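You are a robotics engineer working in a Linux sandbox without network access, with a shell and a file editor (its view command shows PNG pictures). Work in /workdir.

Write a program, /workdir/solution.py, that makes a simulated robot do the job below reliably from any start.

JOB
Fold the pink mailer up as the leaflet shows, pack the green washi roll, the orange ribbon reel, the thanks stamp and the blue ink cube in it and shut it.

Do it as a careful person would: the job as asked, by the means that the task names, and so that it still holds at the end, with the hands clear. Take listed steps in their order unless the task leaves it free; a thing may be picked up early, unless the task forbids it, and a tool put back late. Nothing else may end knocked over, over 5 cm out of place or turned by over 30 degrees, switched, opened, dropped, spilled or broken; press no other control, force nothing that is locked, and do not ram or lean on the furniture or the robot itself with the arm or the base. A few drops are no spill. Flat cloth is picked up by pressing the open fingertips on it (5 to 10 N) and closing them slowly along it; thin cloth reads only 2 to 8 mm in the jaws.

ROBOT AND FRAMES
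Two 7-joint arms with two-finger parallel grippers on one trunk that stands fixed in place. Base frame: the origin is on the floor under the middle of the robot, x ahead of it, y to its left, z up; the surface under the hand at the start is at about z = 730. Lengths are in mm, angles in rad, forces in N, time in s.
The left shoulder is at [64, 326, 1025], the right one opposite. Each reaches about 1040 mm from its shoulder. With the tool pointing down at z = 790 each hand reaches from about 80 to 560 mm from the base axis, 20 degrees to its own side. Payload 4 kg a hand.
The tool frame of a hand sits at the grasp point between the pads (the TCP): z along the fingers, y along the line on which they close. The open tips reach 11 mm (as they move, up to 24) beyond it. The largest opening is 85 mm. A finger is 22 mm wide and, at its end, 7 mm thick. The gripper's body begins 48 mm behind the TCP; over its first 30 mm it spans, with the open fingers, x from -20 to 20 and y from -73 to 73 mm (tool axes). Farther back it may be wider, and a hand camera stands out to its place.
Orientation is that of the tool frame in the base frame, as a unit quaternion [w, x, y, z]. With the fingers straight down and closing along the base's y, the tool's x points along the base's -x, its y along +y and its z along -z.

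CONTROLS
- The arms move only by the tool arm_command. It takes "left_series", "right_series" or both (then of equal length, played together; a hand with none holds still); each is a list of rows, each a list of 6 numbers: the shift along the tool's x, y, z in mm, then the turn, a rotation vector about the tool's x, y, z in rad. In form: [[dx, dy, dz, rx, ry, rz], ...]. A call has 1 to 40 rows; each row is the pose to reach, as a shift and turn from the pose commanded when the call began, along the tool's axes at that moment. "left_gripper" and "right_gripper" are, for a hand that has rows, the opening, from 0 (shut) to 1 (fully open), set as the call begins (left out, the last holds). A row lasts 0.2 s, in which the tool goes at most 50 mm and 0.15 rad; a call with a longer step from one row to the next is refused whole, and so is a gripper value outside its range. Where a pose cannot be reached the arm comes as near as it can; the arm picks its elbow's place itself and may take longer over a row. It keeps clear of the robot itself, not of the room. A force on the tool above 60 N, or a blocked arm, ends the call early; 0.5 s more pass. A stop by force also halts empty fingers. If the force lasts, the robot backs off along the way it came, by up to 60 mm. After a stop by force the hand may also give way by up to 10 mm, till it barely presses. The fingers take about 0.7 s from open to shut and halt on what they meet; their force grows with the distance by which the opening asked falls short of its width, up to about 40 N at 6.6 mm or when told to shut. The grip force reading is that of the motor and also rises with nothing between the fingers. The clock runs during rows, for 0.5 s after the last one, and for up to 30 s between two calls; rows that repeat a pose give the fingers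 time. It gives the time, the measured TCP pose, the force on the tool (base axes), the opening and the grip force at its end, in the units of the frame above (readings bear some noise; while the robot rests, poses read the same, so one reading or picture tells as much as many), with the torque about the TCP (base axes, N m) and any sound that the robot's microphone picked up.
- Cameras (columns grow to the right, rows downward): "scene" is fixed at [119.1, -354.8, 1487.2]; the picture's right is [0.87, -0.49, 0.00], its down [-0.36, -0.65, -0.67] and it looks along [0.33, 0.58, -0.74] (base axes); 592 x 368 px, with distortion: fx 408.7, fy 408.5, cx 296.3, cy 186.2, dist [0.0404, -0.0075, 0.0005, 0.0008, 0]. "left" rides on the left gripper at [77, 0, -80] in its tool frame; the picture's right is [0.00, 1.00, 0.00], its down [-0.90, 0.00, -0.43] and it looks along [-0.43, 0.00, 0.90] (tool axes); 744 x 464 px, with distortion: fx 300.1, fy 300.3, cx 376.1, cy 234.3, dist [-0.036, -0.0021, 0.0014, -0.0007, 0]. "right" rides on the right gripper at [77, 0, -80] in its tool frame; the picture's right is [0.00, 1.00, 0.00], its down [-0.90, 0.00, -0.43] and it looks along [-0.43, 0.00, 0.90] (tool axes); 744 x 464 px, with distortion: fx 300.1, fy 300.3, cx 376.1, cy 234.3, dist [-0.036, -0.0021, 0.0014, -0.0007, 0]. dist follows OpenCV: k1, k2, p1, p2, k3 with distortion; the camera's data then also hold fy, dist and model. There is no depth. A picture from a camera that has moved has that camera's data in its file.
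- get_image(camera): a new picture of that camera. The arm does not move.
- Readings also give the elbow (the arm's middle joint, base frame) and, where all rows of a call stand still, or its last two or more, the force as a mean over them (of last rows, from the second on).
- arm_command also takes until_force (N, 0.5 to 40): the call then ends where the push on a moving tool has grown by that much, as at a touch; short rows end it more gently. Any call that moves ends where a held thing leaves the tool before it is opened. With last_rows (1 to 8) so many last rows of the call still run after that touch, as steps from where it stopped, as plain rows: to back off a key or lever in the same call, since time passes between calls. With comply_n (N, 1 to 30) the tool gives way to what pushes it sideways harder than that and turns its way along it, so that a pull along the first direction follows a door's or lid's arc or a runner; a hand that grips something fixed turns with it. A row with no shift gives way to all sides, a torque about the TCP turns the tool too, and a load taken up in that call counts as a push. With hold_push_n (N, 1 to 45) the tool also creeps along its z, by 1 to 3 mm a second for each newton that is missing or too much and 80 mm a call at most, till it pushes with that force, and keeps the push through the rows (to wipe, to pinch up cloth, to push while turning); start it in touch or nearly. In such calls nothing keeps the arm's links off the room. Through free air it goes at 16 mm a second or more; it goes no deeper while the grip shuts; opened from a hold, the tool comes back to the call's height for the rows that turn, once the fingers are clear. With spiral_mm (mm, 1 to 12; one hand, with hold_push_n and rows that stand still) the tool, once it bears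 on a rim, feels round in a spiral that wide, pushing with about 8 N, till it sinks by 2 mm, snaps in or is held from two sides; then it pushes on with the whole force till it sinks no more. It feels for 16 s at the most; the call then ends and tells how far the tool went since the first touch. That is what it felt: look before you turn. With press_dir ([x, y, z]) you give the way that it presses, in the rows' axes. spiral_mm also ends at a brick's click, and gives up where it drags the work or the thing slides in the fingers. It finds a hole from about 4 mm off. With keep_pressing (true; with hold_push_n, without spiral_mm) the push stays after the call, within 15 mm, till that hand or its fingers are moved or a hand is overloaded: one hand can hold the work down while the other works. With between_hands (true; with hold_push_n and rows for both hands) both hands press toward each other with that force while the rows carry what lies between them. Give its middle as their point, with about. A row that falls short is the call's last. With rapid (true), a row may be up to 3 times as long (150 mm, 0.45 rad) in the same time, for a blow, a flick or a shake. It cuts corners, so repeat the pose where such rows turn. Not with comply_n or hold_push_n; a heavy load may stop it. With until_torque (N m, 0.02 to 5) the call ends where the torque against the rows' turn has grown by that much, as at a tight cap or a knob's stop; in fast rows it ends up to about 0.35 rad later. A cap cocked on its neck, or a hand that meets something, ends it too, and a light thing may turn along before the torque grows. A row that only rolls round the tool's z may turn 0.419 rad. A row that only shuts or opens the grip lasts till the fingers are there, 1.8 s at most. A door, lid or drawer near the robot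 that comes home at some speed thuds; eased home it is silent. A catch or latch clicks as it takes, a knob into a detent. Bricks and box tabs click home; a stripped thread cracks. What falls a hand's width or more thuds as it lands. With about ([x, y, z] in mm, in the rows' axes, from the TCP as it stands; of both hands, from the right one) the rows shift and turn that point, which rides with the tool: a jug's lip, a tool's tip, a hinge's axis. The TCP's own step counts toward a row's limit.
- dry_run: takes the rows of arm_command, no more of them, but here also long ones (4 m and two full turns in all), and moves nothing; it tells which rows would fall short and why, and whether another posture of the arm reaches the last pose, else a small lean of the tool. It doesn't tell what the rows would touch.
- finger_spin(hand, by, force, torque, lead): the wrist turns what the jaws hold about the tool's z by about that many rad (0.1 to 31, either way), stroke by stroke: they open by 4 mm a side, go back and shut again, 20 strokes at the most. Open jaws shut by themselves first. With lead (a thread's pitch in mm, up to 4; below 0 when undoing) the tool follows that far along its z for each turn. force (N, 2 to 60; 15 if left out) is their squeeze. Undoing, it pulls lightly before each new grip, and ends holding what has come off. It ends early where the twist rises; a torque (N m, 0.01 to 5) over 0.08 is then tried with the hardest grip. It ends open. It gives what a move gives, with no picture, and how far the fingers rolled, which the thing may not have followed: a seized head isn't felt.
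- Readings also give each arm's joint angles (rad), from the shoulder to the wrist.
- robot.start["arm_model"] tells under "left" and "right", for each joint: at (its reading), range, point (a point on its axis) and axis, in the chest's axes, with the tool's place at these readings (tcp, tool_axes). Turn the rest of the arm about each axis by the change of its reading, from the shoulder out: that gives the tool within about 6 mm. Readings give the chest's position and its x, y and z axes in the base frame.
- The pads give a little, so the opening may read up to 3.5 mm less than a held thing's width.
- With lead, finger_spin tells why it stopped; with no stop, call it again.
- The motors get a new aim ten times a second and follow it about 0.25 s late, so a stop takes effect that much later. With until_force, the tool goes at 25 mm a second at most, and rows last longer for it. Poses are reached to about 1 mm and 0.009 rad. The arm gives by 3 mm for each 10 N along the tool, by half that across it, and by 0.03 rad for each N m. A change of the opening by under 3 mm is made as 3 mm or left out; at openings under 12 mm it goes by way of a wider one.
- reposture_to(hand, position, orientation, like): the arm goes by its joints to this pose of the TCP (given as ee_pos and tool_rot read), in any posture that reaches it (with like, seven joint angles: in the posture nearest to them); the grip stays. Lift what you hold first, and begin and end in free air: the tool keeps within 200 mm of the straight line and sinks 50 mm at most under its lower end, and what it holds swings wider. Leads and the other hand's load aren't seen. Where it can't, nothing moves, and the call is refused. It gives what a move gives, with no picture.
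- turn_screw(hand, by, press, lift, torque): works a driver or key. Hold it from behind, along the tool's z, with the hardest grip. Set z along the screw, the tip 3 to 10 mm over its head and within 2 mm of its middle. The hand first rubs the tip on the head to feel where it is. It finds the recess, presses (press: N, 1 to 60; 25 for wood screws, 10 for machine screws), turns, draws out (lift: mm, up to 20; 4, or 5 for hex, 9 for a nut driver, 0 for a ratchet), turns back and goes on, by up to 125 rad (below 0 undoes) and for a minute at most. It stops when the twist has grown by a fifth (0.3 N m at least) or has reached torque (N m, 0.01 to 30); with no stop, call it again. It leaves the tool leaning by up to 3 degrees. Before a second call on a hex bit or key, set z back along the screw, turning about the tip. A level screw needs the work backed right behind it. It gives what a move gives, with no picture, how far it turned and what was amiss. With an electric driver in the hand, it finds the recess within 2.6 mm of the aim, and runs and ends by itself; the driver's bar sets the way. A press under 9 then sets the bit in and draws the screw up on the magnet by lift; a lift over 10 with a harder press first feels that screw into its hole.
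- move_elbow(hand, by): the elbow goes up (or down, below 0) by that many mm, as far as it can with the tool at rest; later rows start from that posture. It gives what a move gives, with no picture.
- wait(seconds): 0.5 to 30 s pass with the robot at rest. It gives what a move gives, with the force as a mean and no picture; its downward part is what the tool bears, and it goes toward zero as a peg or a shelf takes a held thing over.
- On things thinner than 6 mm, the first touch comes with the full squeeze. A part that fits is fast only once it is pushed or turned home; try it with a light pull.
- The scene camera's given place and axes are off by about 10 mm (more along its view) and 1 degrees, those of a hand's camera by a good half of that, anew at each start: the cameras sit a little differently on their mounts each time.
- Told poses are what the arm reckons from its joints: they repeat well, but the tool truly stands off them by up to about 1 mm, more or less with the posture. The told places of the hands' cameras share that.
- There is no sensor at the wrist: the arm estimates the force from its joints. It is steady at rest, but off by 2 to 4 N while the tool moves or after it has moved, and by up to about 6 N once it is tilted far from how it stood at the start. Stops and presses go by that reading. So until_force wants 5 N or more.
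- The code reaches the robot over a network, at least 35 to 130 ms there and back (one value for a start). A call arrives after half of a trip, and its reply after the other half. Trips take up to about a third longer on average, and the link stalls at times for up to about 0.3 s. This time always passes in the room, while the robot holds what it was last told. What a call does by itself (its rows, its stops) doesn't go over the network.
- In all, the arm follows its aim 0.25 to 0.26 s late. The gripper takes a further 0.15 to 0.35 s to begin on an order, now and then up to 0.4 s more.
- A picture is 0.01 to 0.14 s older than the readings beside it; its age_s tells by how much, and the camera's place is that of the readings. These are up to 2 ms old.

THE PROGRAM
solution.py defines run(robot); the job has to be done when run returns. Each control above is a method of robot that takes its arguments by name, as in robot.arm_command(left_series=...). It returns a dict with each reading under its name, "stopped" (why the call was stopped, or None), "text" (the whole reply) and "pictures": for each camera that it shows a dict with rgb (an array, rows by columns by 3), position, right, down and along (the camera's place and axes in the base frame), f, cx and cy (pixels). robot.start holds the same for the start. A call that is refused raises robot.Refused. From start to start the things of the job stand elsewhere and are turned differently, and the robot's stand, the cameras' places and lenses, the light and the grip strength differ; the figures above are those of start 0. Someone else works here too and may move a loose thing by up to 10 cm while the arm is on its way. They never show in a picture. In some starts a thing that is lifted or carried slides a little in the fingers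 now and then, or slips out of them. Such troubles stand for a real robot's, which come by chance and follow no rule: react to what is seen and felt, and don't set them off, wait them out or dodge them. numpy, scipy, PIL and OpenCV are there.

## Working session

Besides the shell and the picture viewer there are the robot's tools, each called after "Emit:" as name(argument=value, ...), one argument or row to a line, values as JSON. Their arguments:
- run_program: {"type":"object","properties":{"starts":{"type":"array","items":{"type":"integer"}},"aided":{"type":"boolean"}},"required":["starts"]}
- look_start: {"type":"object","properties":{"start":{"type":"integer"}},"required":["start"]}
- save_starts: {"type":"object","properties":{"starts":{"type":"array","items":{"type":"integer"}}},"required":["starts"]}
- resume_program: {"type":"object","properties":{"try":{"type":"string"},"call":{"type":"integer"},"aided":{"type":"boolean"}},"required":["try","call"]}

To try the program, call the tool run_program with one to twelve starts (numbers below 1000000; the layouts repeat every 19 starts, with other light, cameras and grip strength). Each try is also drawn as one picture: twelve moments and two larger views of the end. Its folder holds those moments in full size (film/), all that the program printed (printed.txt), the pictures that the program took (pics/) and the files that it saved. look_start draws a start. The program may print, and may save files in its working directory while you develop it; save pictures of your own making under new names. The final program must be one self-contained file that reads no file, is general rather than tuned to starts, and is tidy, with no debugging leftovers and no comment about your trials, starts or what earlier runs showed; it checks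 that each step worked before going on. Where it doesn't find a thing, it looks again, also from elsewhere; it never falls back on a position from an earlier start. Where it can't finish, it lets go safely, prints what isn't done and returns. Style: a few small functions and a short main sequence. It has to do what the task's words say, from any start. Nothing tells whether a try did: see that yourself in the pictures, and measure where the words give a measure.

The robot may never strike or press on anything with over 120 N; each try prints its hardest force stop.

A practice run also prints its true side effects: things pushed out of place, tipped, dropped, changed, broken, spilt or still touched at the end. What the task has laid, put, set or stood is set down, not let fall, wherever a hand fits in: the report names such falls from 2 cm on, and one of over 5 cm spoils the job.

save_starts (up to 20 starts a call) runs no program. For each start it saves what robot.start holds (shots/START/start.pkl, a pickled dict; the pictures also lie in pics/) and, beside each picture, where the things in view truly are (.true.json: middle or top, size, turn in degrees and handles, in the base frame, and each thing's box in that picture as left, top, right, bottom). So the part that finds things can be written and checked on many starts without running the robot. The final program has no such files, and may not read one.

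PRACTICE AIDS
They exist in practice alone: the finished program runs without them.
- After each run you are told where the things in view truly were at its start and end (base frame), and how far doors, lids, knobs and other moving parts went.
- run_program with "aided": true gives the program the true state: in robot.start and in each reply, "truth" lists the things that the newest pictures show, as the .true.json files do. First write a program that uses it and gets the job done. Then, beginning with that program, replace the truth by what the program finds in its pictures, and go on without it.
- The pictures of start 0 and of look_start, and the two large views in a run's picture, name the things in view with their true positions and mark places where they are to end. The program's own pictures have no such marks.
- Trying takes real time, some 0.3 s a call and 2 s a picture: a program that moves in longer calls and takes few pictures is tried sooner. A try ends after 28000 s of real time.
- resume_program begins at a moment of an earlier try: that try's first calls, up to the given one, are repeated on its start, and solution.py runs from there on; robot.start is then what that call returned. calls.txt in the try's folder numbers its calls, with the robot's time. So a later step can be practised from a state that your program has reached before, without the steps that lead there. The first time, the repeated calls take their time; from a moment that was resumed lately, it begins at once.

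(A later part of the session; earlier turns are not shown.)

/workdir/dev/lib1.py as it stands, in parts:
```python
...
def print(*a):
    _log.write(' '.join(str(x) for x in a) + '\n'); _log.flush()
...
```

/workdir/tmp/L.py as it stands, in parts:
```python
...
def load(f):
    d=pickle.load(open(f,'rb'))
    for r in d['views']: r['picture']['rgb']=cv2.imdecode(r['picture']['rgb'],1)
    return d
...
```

```bash
cd /workdir && cat src/d_hands.py src/z_dev.py mk.py tmp/x_pack.py
```

```text
# ---------------------------------------------------------------- the hands

def raised(pose, height):
    """The pose moved straight up to at least this height over the table."""
    return np.r_[pose[:2], max(pose[2], TABLE + height), pose[3:]]


def shifted(pose, shift):
    return pose + np.r_[shift, 0, 0, 0]


def rows_through(start, poses, step, turn):
    """Rows from the start through the poses, none of them longer than step or turn."""
    rows = [start]
    for pose in poses:
        change = pose - rows[-1]
        count = max((np.linalg.norm(change[:3]) + .42 * np.linalg.norm(change[4:])) / step, np.linalg.norm(change[3:]) / turn, 1)
        rows += list(np.linspace(rows[-1], pose, int(np.ceil(count - 1e-6)) + 1)[1:])
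    return rows[1:]


class Hand:
    """One arm. aim is the pose that it was last told; it is unsure after the arm has given way."""

    def __init__(self, job, side):
        self.job, self.side, self.name = job, side, HAND[side]
        self.aim, self.unsure, self.taken_from = np.zeros(6), False, None

    def read(self, what):
        return np.array(self.job.reading[f'{self.name}_{what}'])

    def pose(self):
        return pose_of(self.read('ee_pos'), tool_axes(self.job.reading, self.name), self.aim[3])

    def view(self):
        picture = self.job.robot.get_image(camera=self.name)['pictures'][self.name]
        return View(self.name, picture, self.job.reading, self.job.state)

    def unfold(self, pose, like):
        """Brings the arm into a posture near these joint angles."""
        self.job.reading = self.job.robot.reposture_to(hand=self.name, position=tcp(pose).tolist(), like=like,
                                                       orientation=np.roll(Rotation.from_matrix(axes(pose)).as_quat(), 1).tolist())
        self.aim = pose

    def send(self, rows, options):
        """Plays up to 40 rows. Returns how many of them are dealt with, or None if the hand has stopped at a touch."""
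        start, tool = tcp(self.aim), axes(self.aim)
        series = [[*(tcp(row) - start) @ tool, *Rotation.from_matrix(tool.T @ axes(row)).as_rotvec()] for row in rows]
        if 'press_dir' in options:
            options = {**options, 'press_dir': (options['press_dir'] @ tool).tolist()}
        reply = self.job.reading = self.job.robot.arm_command(**{self.name + '_series': np.array(series).tolist()}, **options)
        self.job.clicks += reply['text'].count('click')
        cut = re.search(r'(?:stopped in|arm can:) row (\d+)', reply['text'])
        self.aim, self.unsure = rows[-1], self.unsure or bool(cut) or 'hold_push_n' in options
        if reply['stopped']:
            for hand in self.job.hands.values():
                hand.aim, hand.unsure = hand.pose(), True
            if 'held thing left' in reply['stopped']:
                return int(cut[1]) - 1
            if 'until_force' in options and 'passed its limit' not in reply['stopped']:
                return None
            raise Blocked(reply['stopped'])
        if cut or 'hold_push_n' in options:
            self.aim = shifted(self.pose(), -self.read('ft_force') / [2, 2, 3])
        return int(cut[1]) if cut else len(rows)

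    def go(self, *poses, jaws=None, step=40, turn=7.5, still=0, **options):
        """Takes the hand through the poses. Returns whether it has stopped at a touch."""
        poses = poses or [self.aim]
        rows = rows_through(self.aim, poses, step, turn) + [poses[-1]] * still
        if jaws is not None:
            options[self.name + '_gripper'] = jaws / 85
        cuts = done = 0
        while rows and cuts < 4 and (done := self.send(rows[:40], options)) is not None:
            cuts += done < len(rows[:40])
            rows = rows_through(self.aim, rows[done:], step, turn)
        if done is not None and 'hold_push_n' not in options and np.linalg.norm(self.aim[:3] - poses[-1][:3]) > 30:
            raise Blocked('out of reach')
        miss, high = np.linalg.norm(self.pose()[:3] - self.aim[:3]), self.aim[2] > TABLE + 70
        if np.linalg.norm(self.read('ft_force')) < 5 and (self.unsure and (high or jaws is None) or miss > 3.5 and high):
            self.aim, self.unsure = self.pose(), False
        return done is None

    def rise(self, height=110, jaws=None):
        self.go(raised(self.aim, height), jaws=jaws)

    def pinch(self, least, most, *poses):
        """Shuts the jaws and checks the width of what they hold."""
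        self.go(*poses, jaws=0, still=2)
        if not least <= self.read('gripper_width') <= most:
            raise Blocked('not gripped')

    def holds_down(self, pose):
        return self.read('ft_force')[2] > 12 and np.linalg.norm(self.pose()[:2] - pose[:2]) < 15

    def hold_down(self, pose, force=25, back=0.2, jaws=0):
        """Presses the card onto the table. The push is turned back against the hand's lean, so that it does not shove."""
        if not self.holds_down(pose):
            self.go(raised(pose, 130), jaws=jaws)
            self.go(raised(pose, 30), pose)
            self.go(still=5, hold_push_n=force, keep_pressing=True, press_dir=rot([pose[5], -pose[4], 0], back) @ -Z)


class Job:
    """The robot, its newest readings and what is known of the mailer and the cameras."""

    def __init__(self, robot):
        self.robot, self.reading, self.clicks, self.attempt = robot, robot.start, 0, 0
        self.state = dict.fromkeys([*list(PANELS)[1:], *mount('left'), *mount('right')], 0.0)
        self.state.update(x=430.0, y=200.0, yaw=0.0)
        self.hands = {side: Hand(self, side) for side in HAND}
        self.left, self.right = self.hands[1], self.hands[-1]

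    @property
    def box(self):
        return Frame(self.state['x'], self.state['y'], self.state['yaw'])

    def moved_to(self, frame):
        self.state.update(x=frame.origin[0], y=frame.origin[1], yaw=frame.yaw)

    def lookout(self, side, height=190):
        """A pose beside the mailer from which the hand's camera sees all of it."""
        return Frame(self.state['x'], self.state['y'])((-30, side * 170, height), 180, (0, side * 28), pitch=10)

    def stand_by(self, side, height=190):
        """Lifts a hand off and takes it to its lookout."""
        self.hands[side].rise()
        self.hands[side].go(self.lookout(side, height))

    def look(self, expected=(), slack=4):
        """Fits the mailer's place and creases to new pictures. expected holds the angles of those just bent."""
        self.state.update(expected)
        expected_state = dict(self.state)
        spread = {**dict.fromkeys(dict(expected), 12), 'x': slack, 'y': slack, 'yaw': slack / 2}
        views = [hand.view() for hand in self.hands.values()]
        search(self.state, views, spread)
        if sum(refine(self.state, views, {**dict.fromkeys(list(PANELS)[1:], 1.5), **spread}, expected_state)) < 70:
            self.state.update(expected_state)
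            raise Blocked('the mailer is not seen')

    def withdraw(self):
        """Lets go of everything and draws both hands back."""
        for hand in sorted(self.hands.values(), key=lambda h: h.read('ft_force')[2] > 12):
            with suppress(Blocked):
                if hand.taken_from is not None:
                    set_down(hand, hand.taken_from)
            with suppress(Blocked):
                if hand.read('gripper_width') > 1.5:
                    hand.go(jaws=min(hand.read('gripper_width') + 15, 85))
                hand.go(shifted(hand.aim, -50 * axes(hand.aim)[:, 2]))
        for side in (-1, 1, -1):
            with suppress(Blocked):
                self.stand_by(side, 210 + 20 * self.attempt)

    def manage(self, step, *details):
        """Tries a step until it has worked, four times at the most."""
        for self.attempt in range(4):
            try:
                if step(self, *details):
                    return True
            except (Blocked, self.robot.Refused):
                self.withdraw()
                with suppress(Blocked):
                    self.look(slack=10)
        return False




# ================================================================ DEV OVERLAY (not part of the final program)
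import pickle, traceback, time as _time
np.set_printoptions(precision=1, suppress=True, linewidth=200)
_log = open('log.txt', 'w')
def LOG(*a): _log.write(' '.join(str(x) for x in a) + '\n'); _log.flush()
TN = {'front wall': 'front', 'back wall': 'back', 'lid': 'lid', 'tuck flap': 'tuck'}
for _s in HANDS:
    TN.update({f'{_s} front ear': f'{_s}_front_ear', f'{_s} back ear': f'{_s}_back_ear', f'{_s} outer wall': f'{_s}_outer', f'{_s} wall top': f'{_s}_top', f'{_s} inner wall': f'{_s}_inner', f'{_s} lid wing': f'{_s}_wing'})
def SHORT(k):
    p = k.split('_')
    return {'front': 'F', 'back': 'B'}.get(k, k) if len(p) == 1 else p[0][0].upper() + (p[1][0].upper() + 'e' if len(p) == 3 else p[1][0])
class Spy:
    def __init__(s, robot): s.r = robot; s.Refused = robot.Refused; s.start = robot.start; s.n = RESUME['call'] if RESUME else 0; s.T = {}; s.things = {}; s.prev = {}; s.fresh = set(); s.take(robot.start); s.pics = []
    def take(s, r):
        s.fresh = set()
        for t in r.get('truth', []):
            n = t['name'].replace('pink mailer ', '')
            if n == 'pink mailer': s.T.update(x=t['centre'][0], y=t['centre'][1], yaw=(t['yaw'] + 90 + 180) % 360 - 180, z=t['centre'][2], tilt=t['tilt'])
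            elif n in TN: s.T[TN[n]] = t['now']; s.fresh.add(TN[n])
            else: s.things[n] = t
    def __getattr__(s, name):
        def call(**kw):
            s.n += 1
            try: r = getattr(s.r, name)(**kw)
            except s.Refused as e: LOG('REFUSED', name, e); raise
            s.take(r); return r
        return call
_f = lambda v: ','.join(f'{x:.0f}' for x in v)
def changes(job):
    s = job.robot; out = ''
    if 'x' in s.T: out += f"| box({_f(job.box.local(np.array([s.T['x'], s.T['y'], s.T['z']])))}) y{s.T['yaw'] - job.state['yaw']:.0f}" + (f" t{s.T['tilt']}" if s.T['tilt'] else '') + ' '
    for k in TN.values():
        if k in s.T and abs(s.T[k] - s.prev.get(k, 0)) > 1.5: out += f'{SHORT(k)}={s.T[k]:.0f} '; s.prev[k] = s.T[k]
    for th in THINGS:
        t = s.things.get(th.name)
        if t and np.linalg.norm(np.subtract(t['centre'], s.prev.get(th.name, t['centre']))) > 2: out += f"{th.name.split()[-1]}({_f(job.box.local(np.array(t['centre'], float)))};{t['yaw']:.0f},t{t['tilt']}) "; s.prev[th.name] = t['centre']
        if t: s.prev.setdefault(th.name, t['centre'])
    return out
_send = Hand.send
def send(self, rows, options):
    job = self.job; want = rows[-1]
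    try: return _send(self, rows, options)
    finally:
        r = job.reading; B = job.box; q = self.pose()
        extra = [l for l in r['text'].split('\n') if not l.startswith(('left_', 'right_', 'chest', 'clock', 'stops so far')) and 'joints allow' not in l]
        LOG(f"  {job.robot.n} t{r['clock']:.0f} {self.name[0]}({_f(B.local(q[:3]))};{q[3]:.0f}) e({_f((q[:3] - want[:3]) @ B.turn)}) F({_f(self.read('ft_force') @ B.turn)})"
            + (f" H({_f(o.read('ft_force') @ B.turn)})" if (o := job.hands[-self.side]).read('ft_force')[2] > 12 else '') + (f" w{self.read('gripper_width'):.0f}" if self.read('gripper_width') > 1.5 else ''), changes(job), *[('!! ' + x.replace('the commanded pose is now the measured one', 'cmd=meas')) for x in extra])
Hand.send = send
_view = Hand.view
def view(self):
    v = _view(self); s = self.job.robot
    v.rec = dict(hand=self.name, picture={**v.picture, 'rgb': cv2.imencode('.png', v.picture['rgb'])[1]}, call=s.n, fresh=set(s.fresh),
                 reading={k: x for k, x in self.job.reading.items() if k.startswith(('left_', 'right_'))})
    s.pics.append(v.rec); return v
Hand.view = view
def keep(job, kind, **d):
    s = job.robot; pickle.dump(dict(kind=kind, tag=job.tag, views=s.pics, after=dict(job.state), truth=dict(s.T), things=dict(s.things), **d), open(f'look_{s.n:03d}.pkl', 'wb')); s.pics = []
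def judge(job, named, got):
    s = job.robot; st = job.state; T = s.T
    out = f"LOOK {s.n} n={got} at({st['x']:.1f},{st['y']:.1f},{st['yaw']:.1f}) " + ' '.join(f'{SHORT(k)}={st[k]:.0f}' for k in named)
    if 'x' in T:
        out += f" err({st['x'] - T['x']:.1f},{st['y'] - T['y']:.1f},{st['yaw'] - T['yaw']:.1f}) " + ' '.join(f'{SHORT(k)}{st[k] - T[k]:+.0f}' for k in TN.values() if k in T and any(k in p['fresh'] for p in job.recs) and abs(st[k] - T[k]) > (4 if k in named else 8))
        if FIX:
            if np.hypot(st['x'] - T['x'], st['y'] - T['y']) > 3.5 or abs(st['yaw'] - T['yaw']) > 2: st.update({k: float(T[k]) for k in ('x', 'y', 'yaw')}); out += ' FIXED-POSE'
            for k in TN.values():
                if k in T and abs(st[k] - T[k]) > (8 if k in named else 15) and any(k in p['fresh'] for p in job.recs): st[k] = float(T[k]); out += ' FIXED-' + SHORT(k)
    LOG(out)
_refine = refine; AGREE = [0]
def refine(*a): AGREE[0] = _refine(*a); return AGREE[0]
_look = Job.look
def look(self, expected=(), slack=4):
    before = dict(self.state)
    try: _look(self, expected, slack)
    finally: self.recs = self.robot.pics; keep(self, 'look', before=before, expected=dict(expected), slack=slack); judge(self, dict(expected), AGREE[0])
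Job.look = look
_find = find_thing
def find_thing(thing, v, state, middle, reach):
    p = _find(thing, v, state, middle, reach); t = JOB.robot.things.get(thing.name)
    keep(JOB, 'thing', name=thing.name, middle=middle, reach=reach, found=p)
    LOG(f'FIND {JOB.robot.n}', thing.name, p, ('err ' + _f([p[0] - t['centre'][0], p[1] - t['centre'][1], ((p[2] - t['yaw'] + 45) % 90 - 45) * (thing.repeat > 0)])) if t and p is not None else '')
    return p
def run(robot):
    global JOB
    job = JOB = Job(Spy(robot)); first = 0; t0 = _time.time()
    if RESUME:
        first = RESUME['step']; job.state = RESUME['state']; job.robot.T = {**RESUME['truth'], **job.robot.T}; job.reading = {**RESUME['reading'], **{k: v for k, v in robot.start.items() if k != 'text'}, 'text': ''}
        for h, a, u in zip(job.hands.values(), RESUME['aims'], RESUME['unsure']): h.aim, h.unsure = np.array(a), u
    marks = open('marks.txt', 'w')
    for number, (what, step, *details) in enumerate(STEPS):
        if number < first or number in SKIP: continue
        if number > LAST: break
        job.tag = what
        marks.write(repr(dict(step=number, what=what, call=job.robot.n, state={k: float(v) for k, v in job.state.items()}, truth=job.robot.T, aims=[h.aim.tolist() for h in job.hands.values()], unsure=[bool(h.unsure) for h in job.hands.values()],
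                              reading={k: np.array(v).tolist() for k, v in job.reading.items() if k.startswith(('left_', 'right_', 'clock'))})) + '\n'); marks.flush()
        tries = [0]
        def wrapped(job, *d):
            tries[0] += 1
            if tries[0] > TRIES: raise SystemExit
            LOG(f"STEP {number} {what} try {tries[0]} t={job.reading['clock']:.0f} real={_time.time() - t0:.0f}")
            try: ok = step(job, *d)
            except Blocked as e: LOG('BLOCKED', e); raise
            if step is survey: job.recs = job.robot.pics; keep(job, 'survey'); LOG('mounts', np.array([job.state[k] for k in mount('left') + mount('right')])); judge(job, {}, ok)
            if not ok: LOG('FAILED', what)
            return ok
        try: ok = job.manage(wrapped, *details)
        except SystemExit: ok = False
        except Exception: LOG(traceback.format_exc()); print('CRASH', what); return
        if tries[0] > 1: print(f'{number} {what}: {tries[0]} tries')
        if not ok: LOG('GAVE UP', what); print('GAVE UP', what); return
    LOG(f"END t={job.reading['clock']:.0f} real={_time.time() - t0:.0f}"); print('END')
#!/usr/bin/env python
"""mk.py final | dev [fix=1] [tries=2] [last=99] [skip=1,2] [resume=RUN:STEP] [extra=file]"""
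import sys, glob
o = dict(a.split('=') for a in sys.argv[2:])
s = ''.join(open(f).read() for f in sorted(glob.glob('/workdir/src/[a-y]_*.py')))
if sys.argv[1] == 'dev':
    res = None
    if 'resume' in o:
        r, k = o['resume'].split(':'); d = glob.glob(f'/workdir/runs/{r}*')[0]
        res = [m for m in map(eval, open(d + '/marks.txt')) if m['step'] == int(k)][0]; print(d, 'call', res['call'], res['what'])
    s += f"\nFIX, TRIES, LAST, SKIP, RESUME = {o.get('fix', 1)}, {o.get('tries', 2)}, {o.get('last', 99)}, [{o.get('skip', '')}], {res!r}\n" + open('/workdir/src/z_dev.py').read()
    if 'extra' in o: s += open(o['extra']).read()
compile(s, 'solution.py', 'exec'); open('/workdir/solution.py', 'w').write(s); print(len(s.split('\n')), 'lines')

def fake(job):
    job.moved_to(Frame(440, 130)); job.stand_by(1); return True
STEPS[1:] = [('fake', fake), *STEPS[16:20]]
```

```bash
cd /workdir && cat src/e_fold.py src/g_shut.py
```

```text
# ---------------------------------------------------------------- folding the tray of the box

def front_holding_pose(box):
    return Frame(*box((8, -10, 0), 0)[:2], min(box.yaw, 0))((0, 0, 10), 30, (10, 28))


def survey(job):
    """Finds the flat blank, and how the cameras sit on the hands, from pictures all round it."""
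    job.left.unfold(np.array([450, 330, 980, 45, 0, 0.0]), [0, .4, 0, 1.5, 0, 1.3, 1.0])
    job.right.unfold(np.array([420, -150, 980, 120, 0, 0.0]), [0, .4, 0, 1.5, 0, 1.3, 1.5])
    job.moved_to(Frame(430, (200, 80, 300, 150)[job.attempt]))
    views, place = [], {'x': 30, 'y': 30, 'yaw': 10}
    for tour in (lambda: (job.lookout(1, 250), job.lookout(-1, 250)),
                 lambda: (np.r_[job.box((110, 80, 170), 0)[:3], 10, 0, 15], job.lookout(-1, 130)),
                 lambda: (raised(front_holding_pose(job.box), 130), job.box((-142, -30, 120), 90, (8, -15)))):
        for hand, pose in zip(job.hands.values(), tour()):
            hand.go(pose, jaws=0)
        views += [hand.view() for hand in job.hands.values()]
        search(job.state, views[-2:], place)
        if not (250 < job.state['x'] < 620 and -50 < job.state['y'] < 420):
            return False
    mounts = dict(zip(mount('left') + mount('right'), [5, 5, 5, .6, .6, .6] * 2))
    for _ in range(2):
        agreeing = refine(job.state, views, {**place, **mounts}, {**job.state, **dict.fromkeys(mounts, 0)})
    return min(agreeing) >= 25


def lift_edge(hand, box, crease, out, width, now, heading, aside, push, arcs):
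    """Presses the fingertips against a flat panel's edge and carries it up by friction. Returns whether they kept to it.

    out leads from the crease to that edge. Each arc is its first and last angle and that of the push.
    """
    def tips(a, far=0, high=0):
        point = crease + (width * cos(a) + far) * out + (width * sin(a) + high + 11 * sin(aside)) * Z
        return box.touch(point, -out, heading, -8 * out[:2] - (0, aside))

    now = max(now - 5, 0)
    hand.go(raised(tips(now, 9), 110), jaws=0)
    hand.go(*[tips(now, *way) for way in ((9, 30), (9, 15), (9, 3), (9, -1.5), (5, -1.5), (0, -1.5), (-4, -1.5), (-8, -1.5), (-8, -4))])
    hand.go(still=5, hold_push_n=push, press_dir=box.turn @ -out)
    start = tips(now, 0, -4)
    for first, last, slant in arcs:
        if last > now and np.linalg.norm(hand.pose()[:3] - start[:3]) < 12 + first / 4:
            arc = [tips(a) for a in range(first, last + 1, 3) if a >= now]
            hand.aim, start = start, arc[-1]
            hand.go(*arc, hold_push_n=push, press_dir=box.turn @ (-out * cos(slant) - Z * sin(slant)))
    return np.linalg.norm(hand.pose()[:3] - start[:3]) < 35


def hold_for_front(job):
    """Holds the base down, braced against a push from the front, and makes sure that the blank still lies where it was seen."""
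    hand, pose, ahead = job.left, front_holding_pose(job.box), job.box.turn @ X
    if not hand.holds_down(pose):
        hand.hold_down(pose, 28, back=0)
        hand.go(shifted(hand.aim, (hand.read('ft_force') @ ahead - 6) / 1.6 * ahead), step=3, still=2,
                hold_push_n=28, keep_pressing=True, press_dir=-Z)
        job.look()
        if not hand.holds_down(front_holding_pose(job.box)):
            raise Blocked('the blank has moved')


def lift_front(job):
    hold_for_front(job)
    box, hand = job.box, job.right
    kept = lift_edge(hand, box, np.array([-64, -30, 0]), -X, 62.5, job.state['front'], 90, 15, 20, [(0, 57, 20)])
    hand.go(shifted(hand.aim, box.turn @ (-8, 0, 12)), shifted(hand.aim, box.turn @ (-70, 0, 30)), step=20)
    job.look({'front': 25 if kept else 3})
    return job.state['front'] > 15


def crease_front(job):
    if job.state['front'] < 15 and not lift_front(job):
        return False
    hold_for_front(job)
    box, now = job.box, job.state['front']

    def tips(u, z):
        return box.touch((u, -45, max(z, 6)), X, 90, (-5, -20))

    job.right.go(tips(-82 - 62.5 * cos(now), 80), tips(-80 - 62.5 * cos(now), 62.5 * sin(now) - 20),
                 *[tips(-66 - 62.5 * cos(a), 62.5 * sin(a) - 20) for a in np.arange(now, 91, 7)],
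                 *[tips(-63 - 42 * cos(a), 42 * sin(a)) for a in range(100, 131, 10)], jaws=0)
    job.right.go(tips(-60, 45), tips(-100, 45), tips(-120, 110))
    job.look({'front': 67})
    return job.state['front'] > 50


def front_grip(box, z=20.5, u=-64):
    return box((u, -45, z), 90, (0, -30))


def lift_back(job):
    """Draws the blank to the working place, holds the back wall down and swings the base up like a book's cover."""
    box, u, left, right = job.box, -64 - 35 * cos(job.state['front']), job.left, job.right
    place, final = Frame(max(box.origin[0] - 65, 350), 305), Frame(410, 305)
    left.rise()
    left.go(place((118, -10, 190), 0, (25, 25)))
    right.go(front_grip(box, 95, u), front_grip(box, 20, u), jaws=60)
    right.pinch(1.5, 6)
    right.go(front_grip(Frame(*place.origin[:2], box.yaw)), front_grip(place), step=20, turn=4)
    job.moved_to(place)
    right.pinch(1.5, 6)
    left.hold_down(place((116, -10, 10), 0, (20, 25)), 28)

    def swung(a):
        return shifted(place.tilted(front_grip(place), -64, 0, a * .22), [128 - 128 * cos(a), 0, 128 * sin(a)])

    right.go(*[swung(a) for a in (*range(10, 91, 10), 80, 68, 56, 44)])
    left.go(shifted(left.aim, 25 * Z), place((140, 120, 110), 0, (15, 30)), place((120, 200, 200), 30, (10, 30)))
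    right.go(*[swung(a) for a in (33, 22, 11, 0)], front_grip(final))
    right.go(jaws=60, still=2)
    right.rise()
    job.moved_to(final)
    job.look({'back': 35, 'front': 64}, slack=8)
    return job.state['back'] > 15


def crease_back(job):
    """Swings the lid over by its far edge, which bends the back wall well past upright."""
    box, now = job.box, job.state['back']

    def tips(a, behind=0, above=0):
        lean, far = (np.interp(a, [30, 90], [-8, 0]), 15), np.interp(a, [90, 150], [222, 150])
        u, z = (244 * cos(a) + 2, 244 * sin(a) - 25) if a <= 90 else (far * cos(a) + 2 * sin(a), far * sin(a) - 2 * cos(a))
        return box.touch((64 + u + behind, -20, z + above), -X, 180, lean)

    job.right.hold_down(box((0, -200, 12), 90, (0, -28), width=60), jaws=60)
    job.left.go(box((120, 170, 290), 150, (0, 20)), tips(now, -70, 90), tips(now, 24, 55), tips(now, 24), jaws=0)
    job.left.go(*[tips(a) for a in (*np.arange(now, 91, 9), 99, 108, 117, 126, 135, 144)])
    job.left.go(*[tips(a) for a in (135, 126, 114, 102, 90, 80, 70)], tips(70, 15, 80), box((120, 170, 290), 180, (0, 20)), job.lookout(1))
    job.look({'back': 62, 'lid': 8})
    return job.state['back'] > 50


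def hold_base(job, side):
    """Has the hand of this side hold the base down, and the other one stand by."""
    pose = job.box((5, 14 * side, 10), 180, (-10, 22 * side))
    if not job.hands[side].holds_down(pose):
        job.stand_by(-side)
        job.hands[side].hold_down(pose)
        job.look()


def fold_ear(job, side, end):
    """Sweeps an ear in from behind. end is -1 for the front wall and 1 for the back wall."""
    hold_base(job, -side)
    box, hand, name = job.box, job.hands[side], f"{HAND[side]}_{'back' if end > 0 else 'front'}_ear"

    def tips(a):
        along, push = np.array([-end * sin(a), side * cos(a), 0]), np.array([-end * cos(a), -side * sin(a), 0])
        lean = (np.interp(a, [20, 80, 140], [0, -10, -16]) * (end > 0), side * np.interp(a, [20, 130], [46 if end > 0 else 25, 20]))
        return box.touch(np.array([end * 64, side * 95, 28]) + 44 * along - 1.5 * push, push, 180, lean)

    behind = shifted(tips(0), box.turn @ (end * 45, 0, 0))
    hand.go(shifted(behind, box.turn @ (0, side * (70 if end > 0 else 20), 60)), behind, *[tips(a) for a in range(-15, 151, 15)], jaws=0)
    hand.go(tips(120), tips(90), tips(60), box((end * 10, side * 190, 100), 180, (0, side * 30)), job.lookout(side))
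    job.look({name: 72})
    return job.state[name] > 45


def lift_inner(job, side):
    hold_base(job, -side)
    box, hand, name = job.box, job.hands[side], HAND[side] + '_inner'
    lift_edge(hand, box, np.array([0, side * 165, 0]), side * Y, 65, job.state[name], 180, 0, 12, [(0, 45, 20), (48, 84, 65), (87, 120, 100)])
    hand.go(shifted(hand.aim, 25 * Z), box((0, side * 235, 85), 180), job.lookout(side))
    job.look({name: 72})
    return 50 < job.state[name] < 100


def lift_outer(job, side):
    """Pinches the raised inner wall and lifts the outer wall by it."""
    hold_base(job, -side)
    box, hand, name, now = job.box, job.hands[side], HAND[side], job.state[HAND[side] + '_inner']

    def grip(outer, inner, far=38):
        v, z = 98 + 70 * cos(outer) + far * cos(outer + inner), 1.5 + 70 * sin(outer) + far * sin(outer + inner)
        return box((0, side * v, z), 180, (0, side * (90 - outer - inner)))

    hand.go(grip(0, now, 100), grip(0, now), jaws=43)
    hand.pinch(1.5, 6)
    hand.go(*[grip(a, np.interp(a, [0, 30], [now, 55])) for a in range(5, 51, 5)], *[grip(a, 60) for a in (42, 34, 24)])
    hand.go(jaws=43, still=2)
    hand.go(grip(24, 60, 90), job.lookout(side))
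    job.look({name + '_outer': 22, name + '_inner': 59})
    return job.state[name + '_outer'] > 12


def astride(box, side, v, z, lean, width, u=0, pitch=0):
    """The pose of jaws across a side wall whose outer fingertip is at v, z."""
    return box((u, side * (v - width / 2 * cos(lean)), z + width / 2 * sin(lean)), 180, (0, side * lean), width, pitch)


def behind_outer(angle, far=52):
    """v and z of a point on the outer face of the outer wall."""
    return 98 + far * cos(angle) + 2 * sin(angle), far * sin(angle) - 2 * cos(angle)


def crease_outer(job, side):
    """Gets a finger under the outer wall and pushes it upright."""
    box, hand, name = job.box, job.hands[side], HAND[side] + '_outer'

    def under(a):
        return astride(box, side, *behind_outer(a, np.interp(a, [20, 50], [59, 52])), np.interp(a, [20, 50], [58, 50]), 85)

    if job.state[name] < 35:
        hand.go(*[astride(box, side, v, z, lean, 85) for v, z, lean in ((235, 100, 35), (225, 45, 50), (190, 15, 58))], jaws=85)
        hand.go(under(15), step=15)
        hand.go(*[under(a) for a in (20, *range(26, 99, 8), 80, 60, 48)])
    hand.go(astride(box, side, *behind_outer(48, 130), 50, 85))
    hand.go(astride(box, side, *behind_outer(48, 115), 50, 44), jaws=44, still=2)
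    job.state[name] = 45


def catch_wall(job, side):
    """Takes both plies of the side wall between the open jaws."""
    job.hands[side].go(*[astride(job.box, side, *behind_outer(a, far), 50, 44, 20, 10)
                         for a, far in ((36, 110), (34, 75), (42, 58), (55, 54), (75, 54))], step=15)


def wall_grip(box, side, z):
    """Jaws across the doubled wall, leaning so that the gripper's body bears on its ridge."""
    return astride(box, side, 100, z, 0, 10, 22, 37)


def is_locked(job, side):
    """Whether a side wall's tabs have clicked home. Each wall has two, and the right one comes first."""
    name, heard = HAND[side], job.clicks > side + 1
    if heard:
        job.state.update({name + '_outer': 90, name + '_top': 86, name + '_inner': 94, name + '_front_ear': 90, name + '_back_ear': 90,
                          'front': 90, 'back': 89})
    return heard


def press_tabs(job, side):
    """Bears on the wall's ridge harder and harder, rolling inward so that the inner fingertip guides the tabs into their slots."""
    box, hand, outward = job.box, job.hands[side], job.box.turn @ (side * Y)
    hand.go(wall_grip(box, side, 24), jaws=9, still=2)
    idle = hand.read('ft_force')
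    hand.go(wall_grip(box, side, 11), step=5)
    for count in range(14):
        felt = hand.read('ft_force') - idle
        if felt[2] > (35 if is_locked(job, side) else 46):
            break
        hand.go(hand.aim + np.r_[np.clip(felt @ outward / 2.5 + .4, -3, 3) * outward - 3 * Z, 0, -outward[:2] * (count < 6)], step=4)
    hand.go(wall_grip(box, side, 19), step=8)


def snap_wall(job, side):
    """Rolls the inner wall over, squeezes it to the outer wall and presses it home."""
    box, hand, name = job.box, job.hands[side], HAND[side]
    rolled = [astride(box, side, 100, z, lean, 44, 22, pitch) for z, lean, pitch in ((42, 35, 18), (36, 25, 24), (32, 15, 30), (28, 0, 37))]
    if hand.go(astride(box, side, *behind_outer(90), 50, 44, 20, 12), *rolled, step=12, turn=5, until_force=30):
        raise Blocked('the inner wall has not rolled over')
    for jaws in (32, 22, 14):
        hand.go(astride(box, side, 100, 27, 0, jaws, 22, 37), jaws=jaws, still=1)
    for _ in range(3):
        if not is_locked(job, side):
            hand.pinch(7, 14, wall_grip(box, side, 27))
            press_tabs(job, side)
    hand.go(jaws=22 if is_locked(job, side) else 70, still=2)
    hand.go(*[astride(box, side, 99.5, z, 0, 10, u, pitch) for z, u, pitch in ((30, 8, 25), (85, -5, 10))], job.lookout(side))
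    if not is_locked(job, side):
        job.state.update({name + '_outer': 48, name + '_top': 15, name + '_inner': 80})


def lock_right(job):
    """Locks the right wall while the left hand squeezes the left ears together, which sets the front and back upright."""
    def on_ears(v, z, width):
        return job.box((0, v, z), -90, (-2, 6), width)

    if not is_locked(job, -1):
        hold_base(job, 1)
        crease_outer(job, -1)
        job.left.rise(125)
        job.left.go(job.box((-70, 110, 135), 110), job.box((-70, 110, 135), -50), on_ears(112, 130, 85))
        job.left.go(on_ears(112, 80, 85), jaws=85, still=2)
        job.left.go(on_ears(110, 62, 85), step=6)
        catch_wall(job, -1)
        for v, z, jaws in ((106, 58, 72), (101, 54, 58), (97, 49, 44), (93, 43, 32)):
            job.left.go(on_ears(v, z, jaws), jaws=jaws, still=2)
        snap_wall(job, -1)
    job.stand_by(1)
    job.look({'left_front_ear': 80, 'left_back_ear': 76} if is_locked(job, -1) else {'front': 72, 'back': 70, 'right_outer': 48})
    return is_locked(job, -1)


def side_grip(box, side, z=36):
    return box((-15 - .36 * z, side * 95, z), 180, (-20, 0))


def grip_side(job, side):
    """Holds the box by a finished side wall."""
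    box, hand = job.box, job.hands[side]
    if np.linalg.norm(hand.pose()[:3] - side_grip(box, side)[:3]) > 15:
        hand.go(box((-50, side * 190, 130), 180, (-12, side * 15)), side_grip(box, side, 95), side_grip(box, side), jaws=34)
        hand.pinch(7, 14)


def leave_side(job, side):
    hand = job.hands[side]
    if hand.aim[2] < TABLE + 60:
        hand.go(jaws=30)
        hand.go(side_grip(job.box, side, 95), job.box((-50, side * 190, 140), 180, (-12, side * 20)), job.lookout(side))


def draw_box(job, place):
    grip_side(job, -1)
    job.right.go(side_grip(place, -1), step=30)
    job.moved_to(place)
    job.stand_by(1)
    job.look()


def lock_left(job):
    if not is_locked(job, 1):
        draw_box(job, Frame(492, 290))
        crease_outer(job, 1)
        catch_wall(job, 1)
        snap_wall(job, 1)
    return is_locked(job, 1)

# ---------------------------------------------------------------- shutting the lid

def on_lid(state, far, lean=None):
    """u and z of the lid's mid-plane at this distance from its crease."""
    lean = lid_lean(state) if lean is None else lean
    return np.array([64 + 63 * cos(state['back']) - far * sin(lean), 1.5 + 63 * sin(state['back']) + far * cos(lean)])


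def lid_lean(state):
    return state['back'] + state['lid'] - 90


def crease_wing(job, side):
    """Sweeps a wing in front of the lid and pinches it flat against it, so that it springs back to a right angle."""
    grip_side(job, -side)
    leave_side(job, side)
    box, hand, name, crease = job.box, job.hands[side], HAND[side] + '_wing', on_lid(job.state, 40)[0]

    def jaws_at(u, v, width):
        """u and v place the inner corner of the front finger, from the wing's crease."""
        return box((crease + u + width / 2, side * (v + 8), 98), 90 * side, (0, side * 50), width)

    hand.go(jaws_at(-60, 180, 44), jaws_at(25, 175, 44), jaws_at(25, 125, 44), jaws=44)
    hand.go(*[jaws_at(8 * cos(a) - 40 * sin(a), 89 + 40 * cos(a), 44) for a in range(0, 91, 15)], step=15)
    hand.go(jaws_at(-38, 70, 44), step=10)
    hand.go(jaws_at(-33, 50, 40), jaws=40, step=10)
    for jaws in (30, 20, 10, 0):
        hand.go(jaws_at(4 - max(jaws, 6), 50, max(jaws, 6)), jaws=jaws, still=2)
    for jaws in (20, 44, 78):
        hand.go(jaws_at(6 - jaws, 50, jaws), jaws=jaws, still=2)
    hand.go(jaws_at(-72, 160, 78), job.lookout(1) if side > 0 else side_lookout(box))
    job.look({name: 92})
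    return job.state[name] > 75


def side_lookout(box):
    """A lookout for the right hand with its camera turned to the right."""
    return box((-60, -170, 230), -110, (-5, -25))


def crease_tuck(job):
    """Pinches the tuck flap from the side and twists it forward."""
    grip_side(job, 1)
    leave_side(job, -1)
    box, hand, (u, z), lean = job.box, job.right, on_lid(job.state, 125), lid_lean(job.state)

    def grip(a, back=0):
        return box.tilted(box((u, -48 - back * sin(62), z + 26 + back * cos(62)), -90, (0, -62)), u, z, -lean - a)

    now = job.state['tuck']
    hand.go(box((-30, -170, 270), -90, (0, -30)), grip(now, 80), grip(now), jaws=51)
    hand.pinch(1.5, 6)
    hand.go(*[grip(a) for a in (*np.linspace(now, 105, 12), *np.linspace(95, 55, 5))])
    hand.go(jaws=34)
    hand.go(grip(55, 70), side_lookout(box))
    job.look({'tuck': 53, 'lid': 8})
    return job.state['tuck'] > 35


def tuck_in(job):
    """Squeezes lid and tuck flap into a V between the open jaws and carries the flap in behind the front wall."""
    leave_side(job, 1)
    box, left, right, lean = job.box, job.left, job.right, lid_lean(job.state)

    def backstop(behind, z):
        return box((75 + behind, 10, z), 0, (0, 32), 60, 30)

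    def straddle(point, tilt, finger, jaws=37):
        """The pose with the inner corner of the front (1) or rear (-1) fingertip at the point."""
        return box.tilted(box((point[0], 0, point[1]), -90, (0, -36), jaws, corner=(11, finger * jaws / 2)), *point, tilt)

    def at_tuck(lid, tuck, far, tilt):
        along, out = np.array([-sin(lid + tuck), cos(lid + tuck)]), np.array([cos(lid + tuck), sin(lid + tuck)])
        return straddle(on_lid(job.state, 125, lid) + far * along + 1.5 * (out - [cos(lid), sin(lid)]), tilt - lid, 1)

    def at_lid(lid, far, tilt, jaws=37):
        return straddle(on_lid(job.state, far, lid) + 1.5 * np.array([cos(lid), sin(lid)]), tilt, -1, jaws)

    left.go(box((-20, 220, 150), 150, (0, 20)), box((110, 220, 110), 20, (20, 10)), backstop(30, 56), backstop(8, 34), backstop(0, 34), jaws=60)
    right.go(box((-10, -170, 260), -90, (0, -36)), at_tuck(lean, 20, 70, 8), at_tuck(lean, 35, 42, 8), jaws=37)
    right.go(*[at_tuck(lean, *way) for way in ((50, 41, 8), (65, 39, 8), (80, 37, 11), (95, 36, 20), (110, 36, 29), (124, 36, 36))], step=15)
    right.go(*[at_tuck(a, 124, 36, 36) for a in np.linspace(lean + 3, 69, 16)], step=15)
    right.go(at_lid(73, 94, -24), at_lid(80, 103, -10), step=15)
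    right.go(at_lid(80, 103, -10), at_lid(80, 103, -5, 57), jaws=57, step=6, still=1)
    right.go(at_lid(90, 103, -5, 57), step=5, until_force=12)
    right.go(shifted(right.aim, 40 * Z), box((-80, -40, 170), -90, (0, -36)), side_lookout(box))
    left.go(backstop(20, 56), backstop(20, 146), box((100, 200, 190), 30, (10, 20)), job.lookout(1))
    job.state.update(x=box.origin[0] - 12, tuck=90, left_wing=94, right_wing=94)
    job.look({'lid': 88}, slack=10)
    return job.state['lid'] > 68


def press_lid(job):
    """Presses the lid's front edge home."""
    box, hand = job.box, job.right

    def tips(z):
        return box((-45, 0, z), -110, (0, -15))

    hand.go(tips(140), tips(100), jaws=0)
    hand.go(tips(58), step=4, until_force=12)
    home = hand.pose()[2] < TABLE + 72
    hand.go(tips(110), side_lookout(box))
    job.look({'lid': 90})
    return home and job.state['lid'] > 81
```

```bash
cd /workdir && ls runs | tail -14; ls runs/061_start302* runs/061_start302*/pics | head -80
```

```text
060_start222
060_start224
060_start225
060_start226
061_start300
061_start301
061_start302
061_start303
061_start304
061_start305
061_start306
061_start307
061_start308
061_start309
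runs/061_start302:
calls.txt
film
film.png
log.txt
look_014.pkl
look_018.pkl
look_020.pkl
look_026.pkl
look_028.pkl
look_032.pkl
look_034.pkl
look_038.pkl
look_040.pkl
look_050.pkl
look_053.pkl
look_055.pkl
look_065.pkl
look_068.pkl
look_070.pkl
look_080.pkl
look_083.pkl
look_085.pkl
look_095.pkl
marks.txt
pics
printed.txt
solution.py

runs/061_start302/pics:
000_left.json
000_left.png
000_right.json
000_right.png
000_scene.json
000_scene.png
007_left.json
007_left.png
008_right.json
008_right.png
012_left.json
012_left.png
013_right.json
013_right.png
017_left.json
017_left.png
018_right.json
018_right.png
023_right.json
023_right.png
026_right.json
026_right.png
034_right.json
034_right.png
036_right.json
036_right.png
041_right.json
041_right.png
044_right.json
044_right.png
049_right.json
049_right.png
052_right.json
052_right.png
065_right.json
065_right.png
069_right.json
069_right.png
071_right.json
071_right.png
084_right.json
084_right.png
087_right.json
087_right.png
089_right.json
089_right.png
101_right.json
101_right.png
104_right.json
104_right.png
```

View /workdir/runs/061_start302/pics/036_right.png

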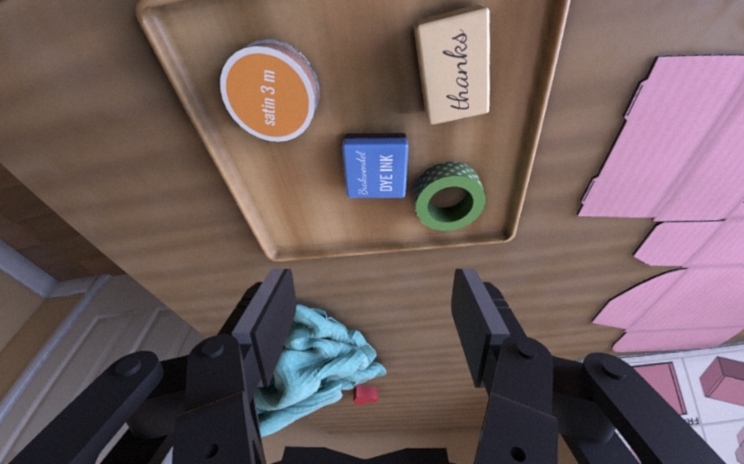

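```bash
cd /workdir && cat runs/061_start302/printed.txt | head; python - <<'E'
import pickle
d=pickle.load(open('runs/061_start302/look_028.pkl','rb'))
for k,t in d['things'].items(): print(k,{a:b for a,b in t.items() if a in('centre','size','yaw','tilt')})
E
sed -n 30,50p runs/061_start302/calls.txt | cut -c1-250
```

```text
2 pack the blue ink cube: 4 tries
END
green washi roll {'centre': [468.0, -145.0, 743.0], 'size': [49.0, 47.0, 18.0], 'yaw': -6.0, 'tilt': 0}
inside {'size': [152.0, 101.0], 'yaw': -101.0}
orange ribbon reel {'centre': [373.0, -236.0, 743.0], 'size': [50.0, 50.0, 18.0], 'yaw': 154.0, 'tilt': 0}
thanks stamp {'centre': [382.0, -136.0, 743.0], 'size': [50.0, 34.0, 19.0], 'yaw': -180.0, 'tilt': 0}
blue ink cube {'centre': [432.0, -190.0, 743.0], 'size': [40.0, 40.0, 18.0], 'yaw': 168.0, 'tilt': 0}
bamboo tray {'centre': [420.0, -190.0, 737.0], 'size': [190.0, 210.0, 14.0], 'yaw': 174.0, 'tilt': 0}
teal t-shirt {'centre': [688.0, -350.0, 763.0]}
30 70.7 s arm_command
31 72.6 s arm_command
32 72.7 s get_image
33 75.4 s arm_command
34 75.6 s get_image
35 81.0 s arm_command
36 82.2 s arm_command
37 84.2 s arm_command
38 84.3 s get_image
39 86.8 s arm_command
40 87.0 s get_image
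41 92.1 s arm_command
42 94.4 s arm_command
43 96.1 s arm_command
44 98.2 s arm_command
45 99.6 s arm_command
46 101.8 s arm_command
47 103.4 s arm_command
48 104.8 s arm_command
49 106.0 s arm_command
50 106.1 s get_image
```

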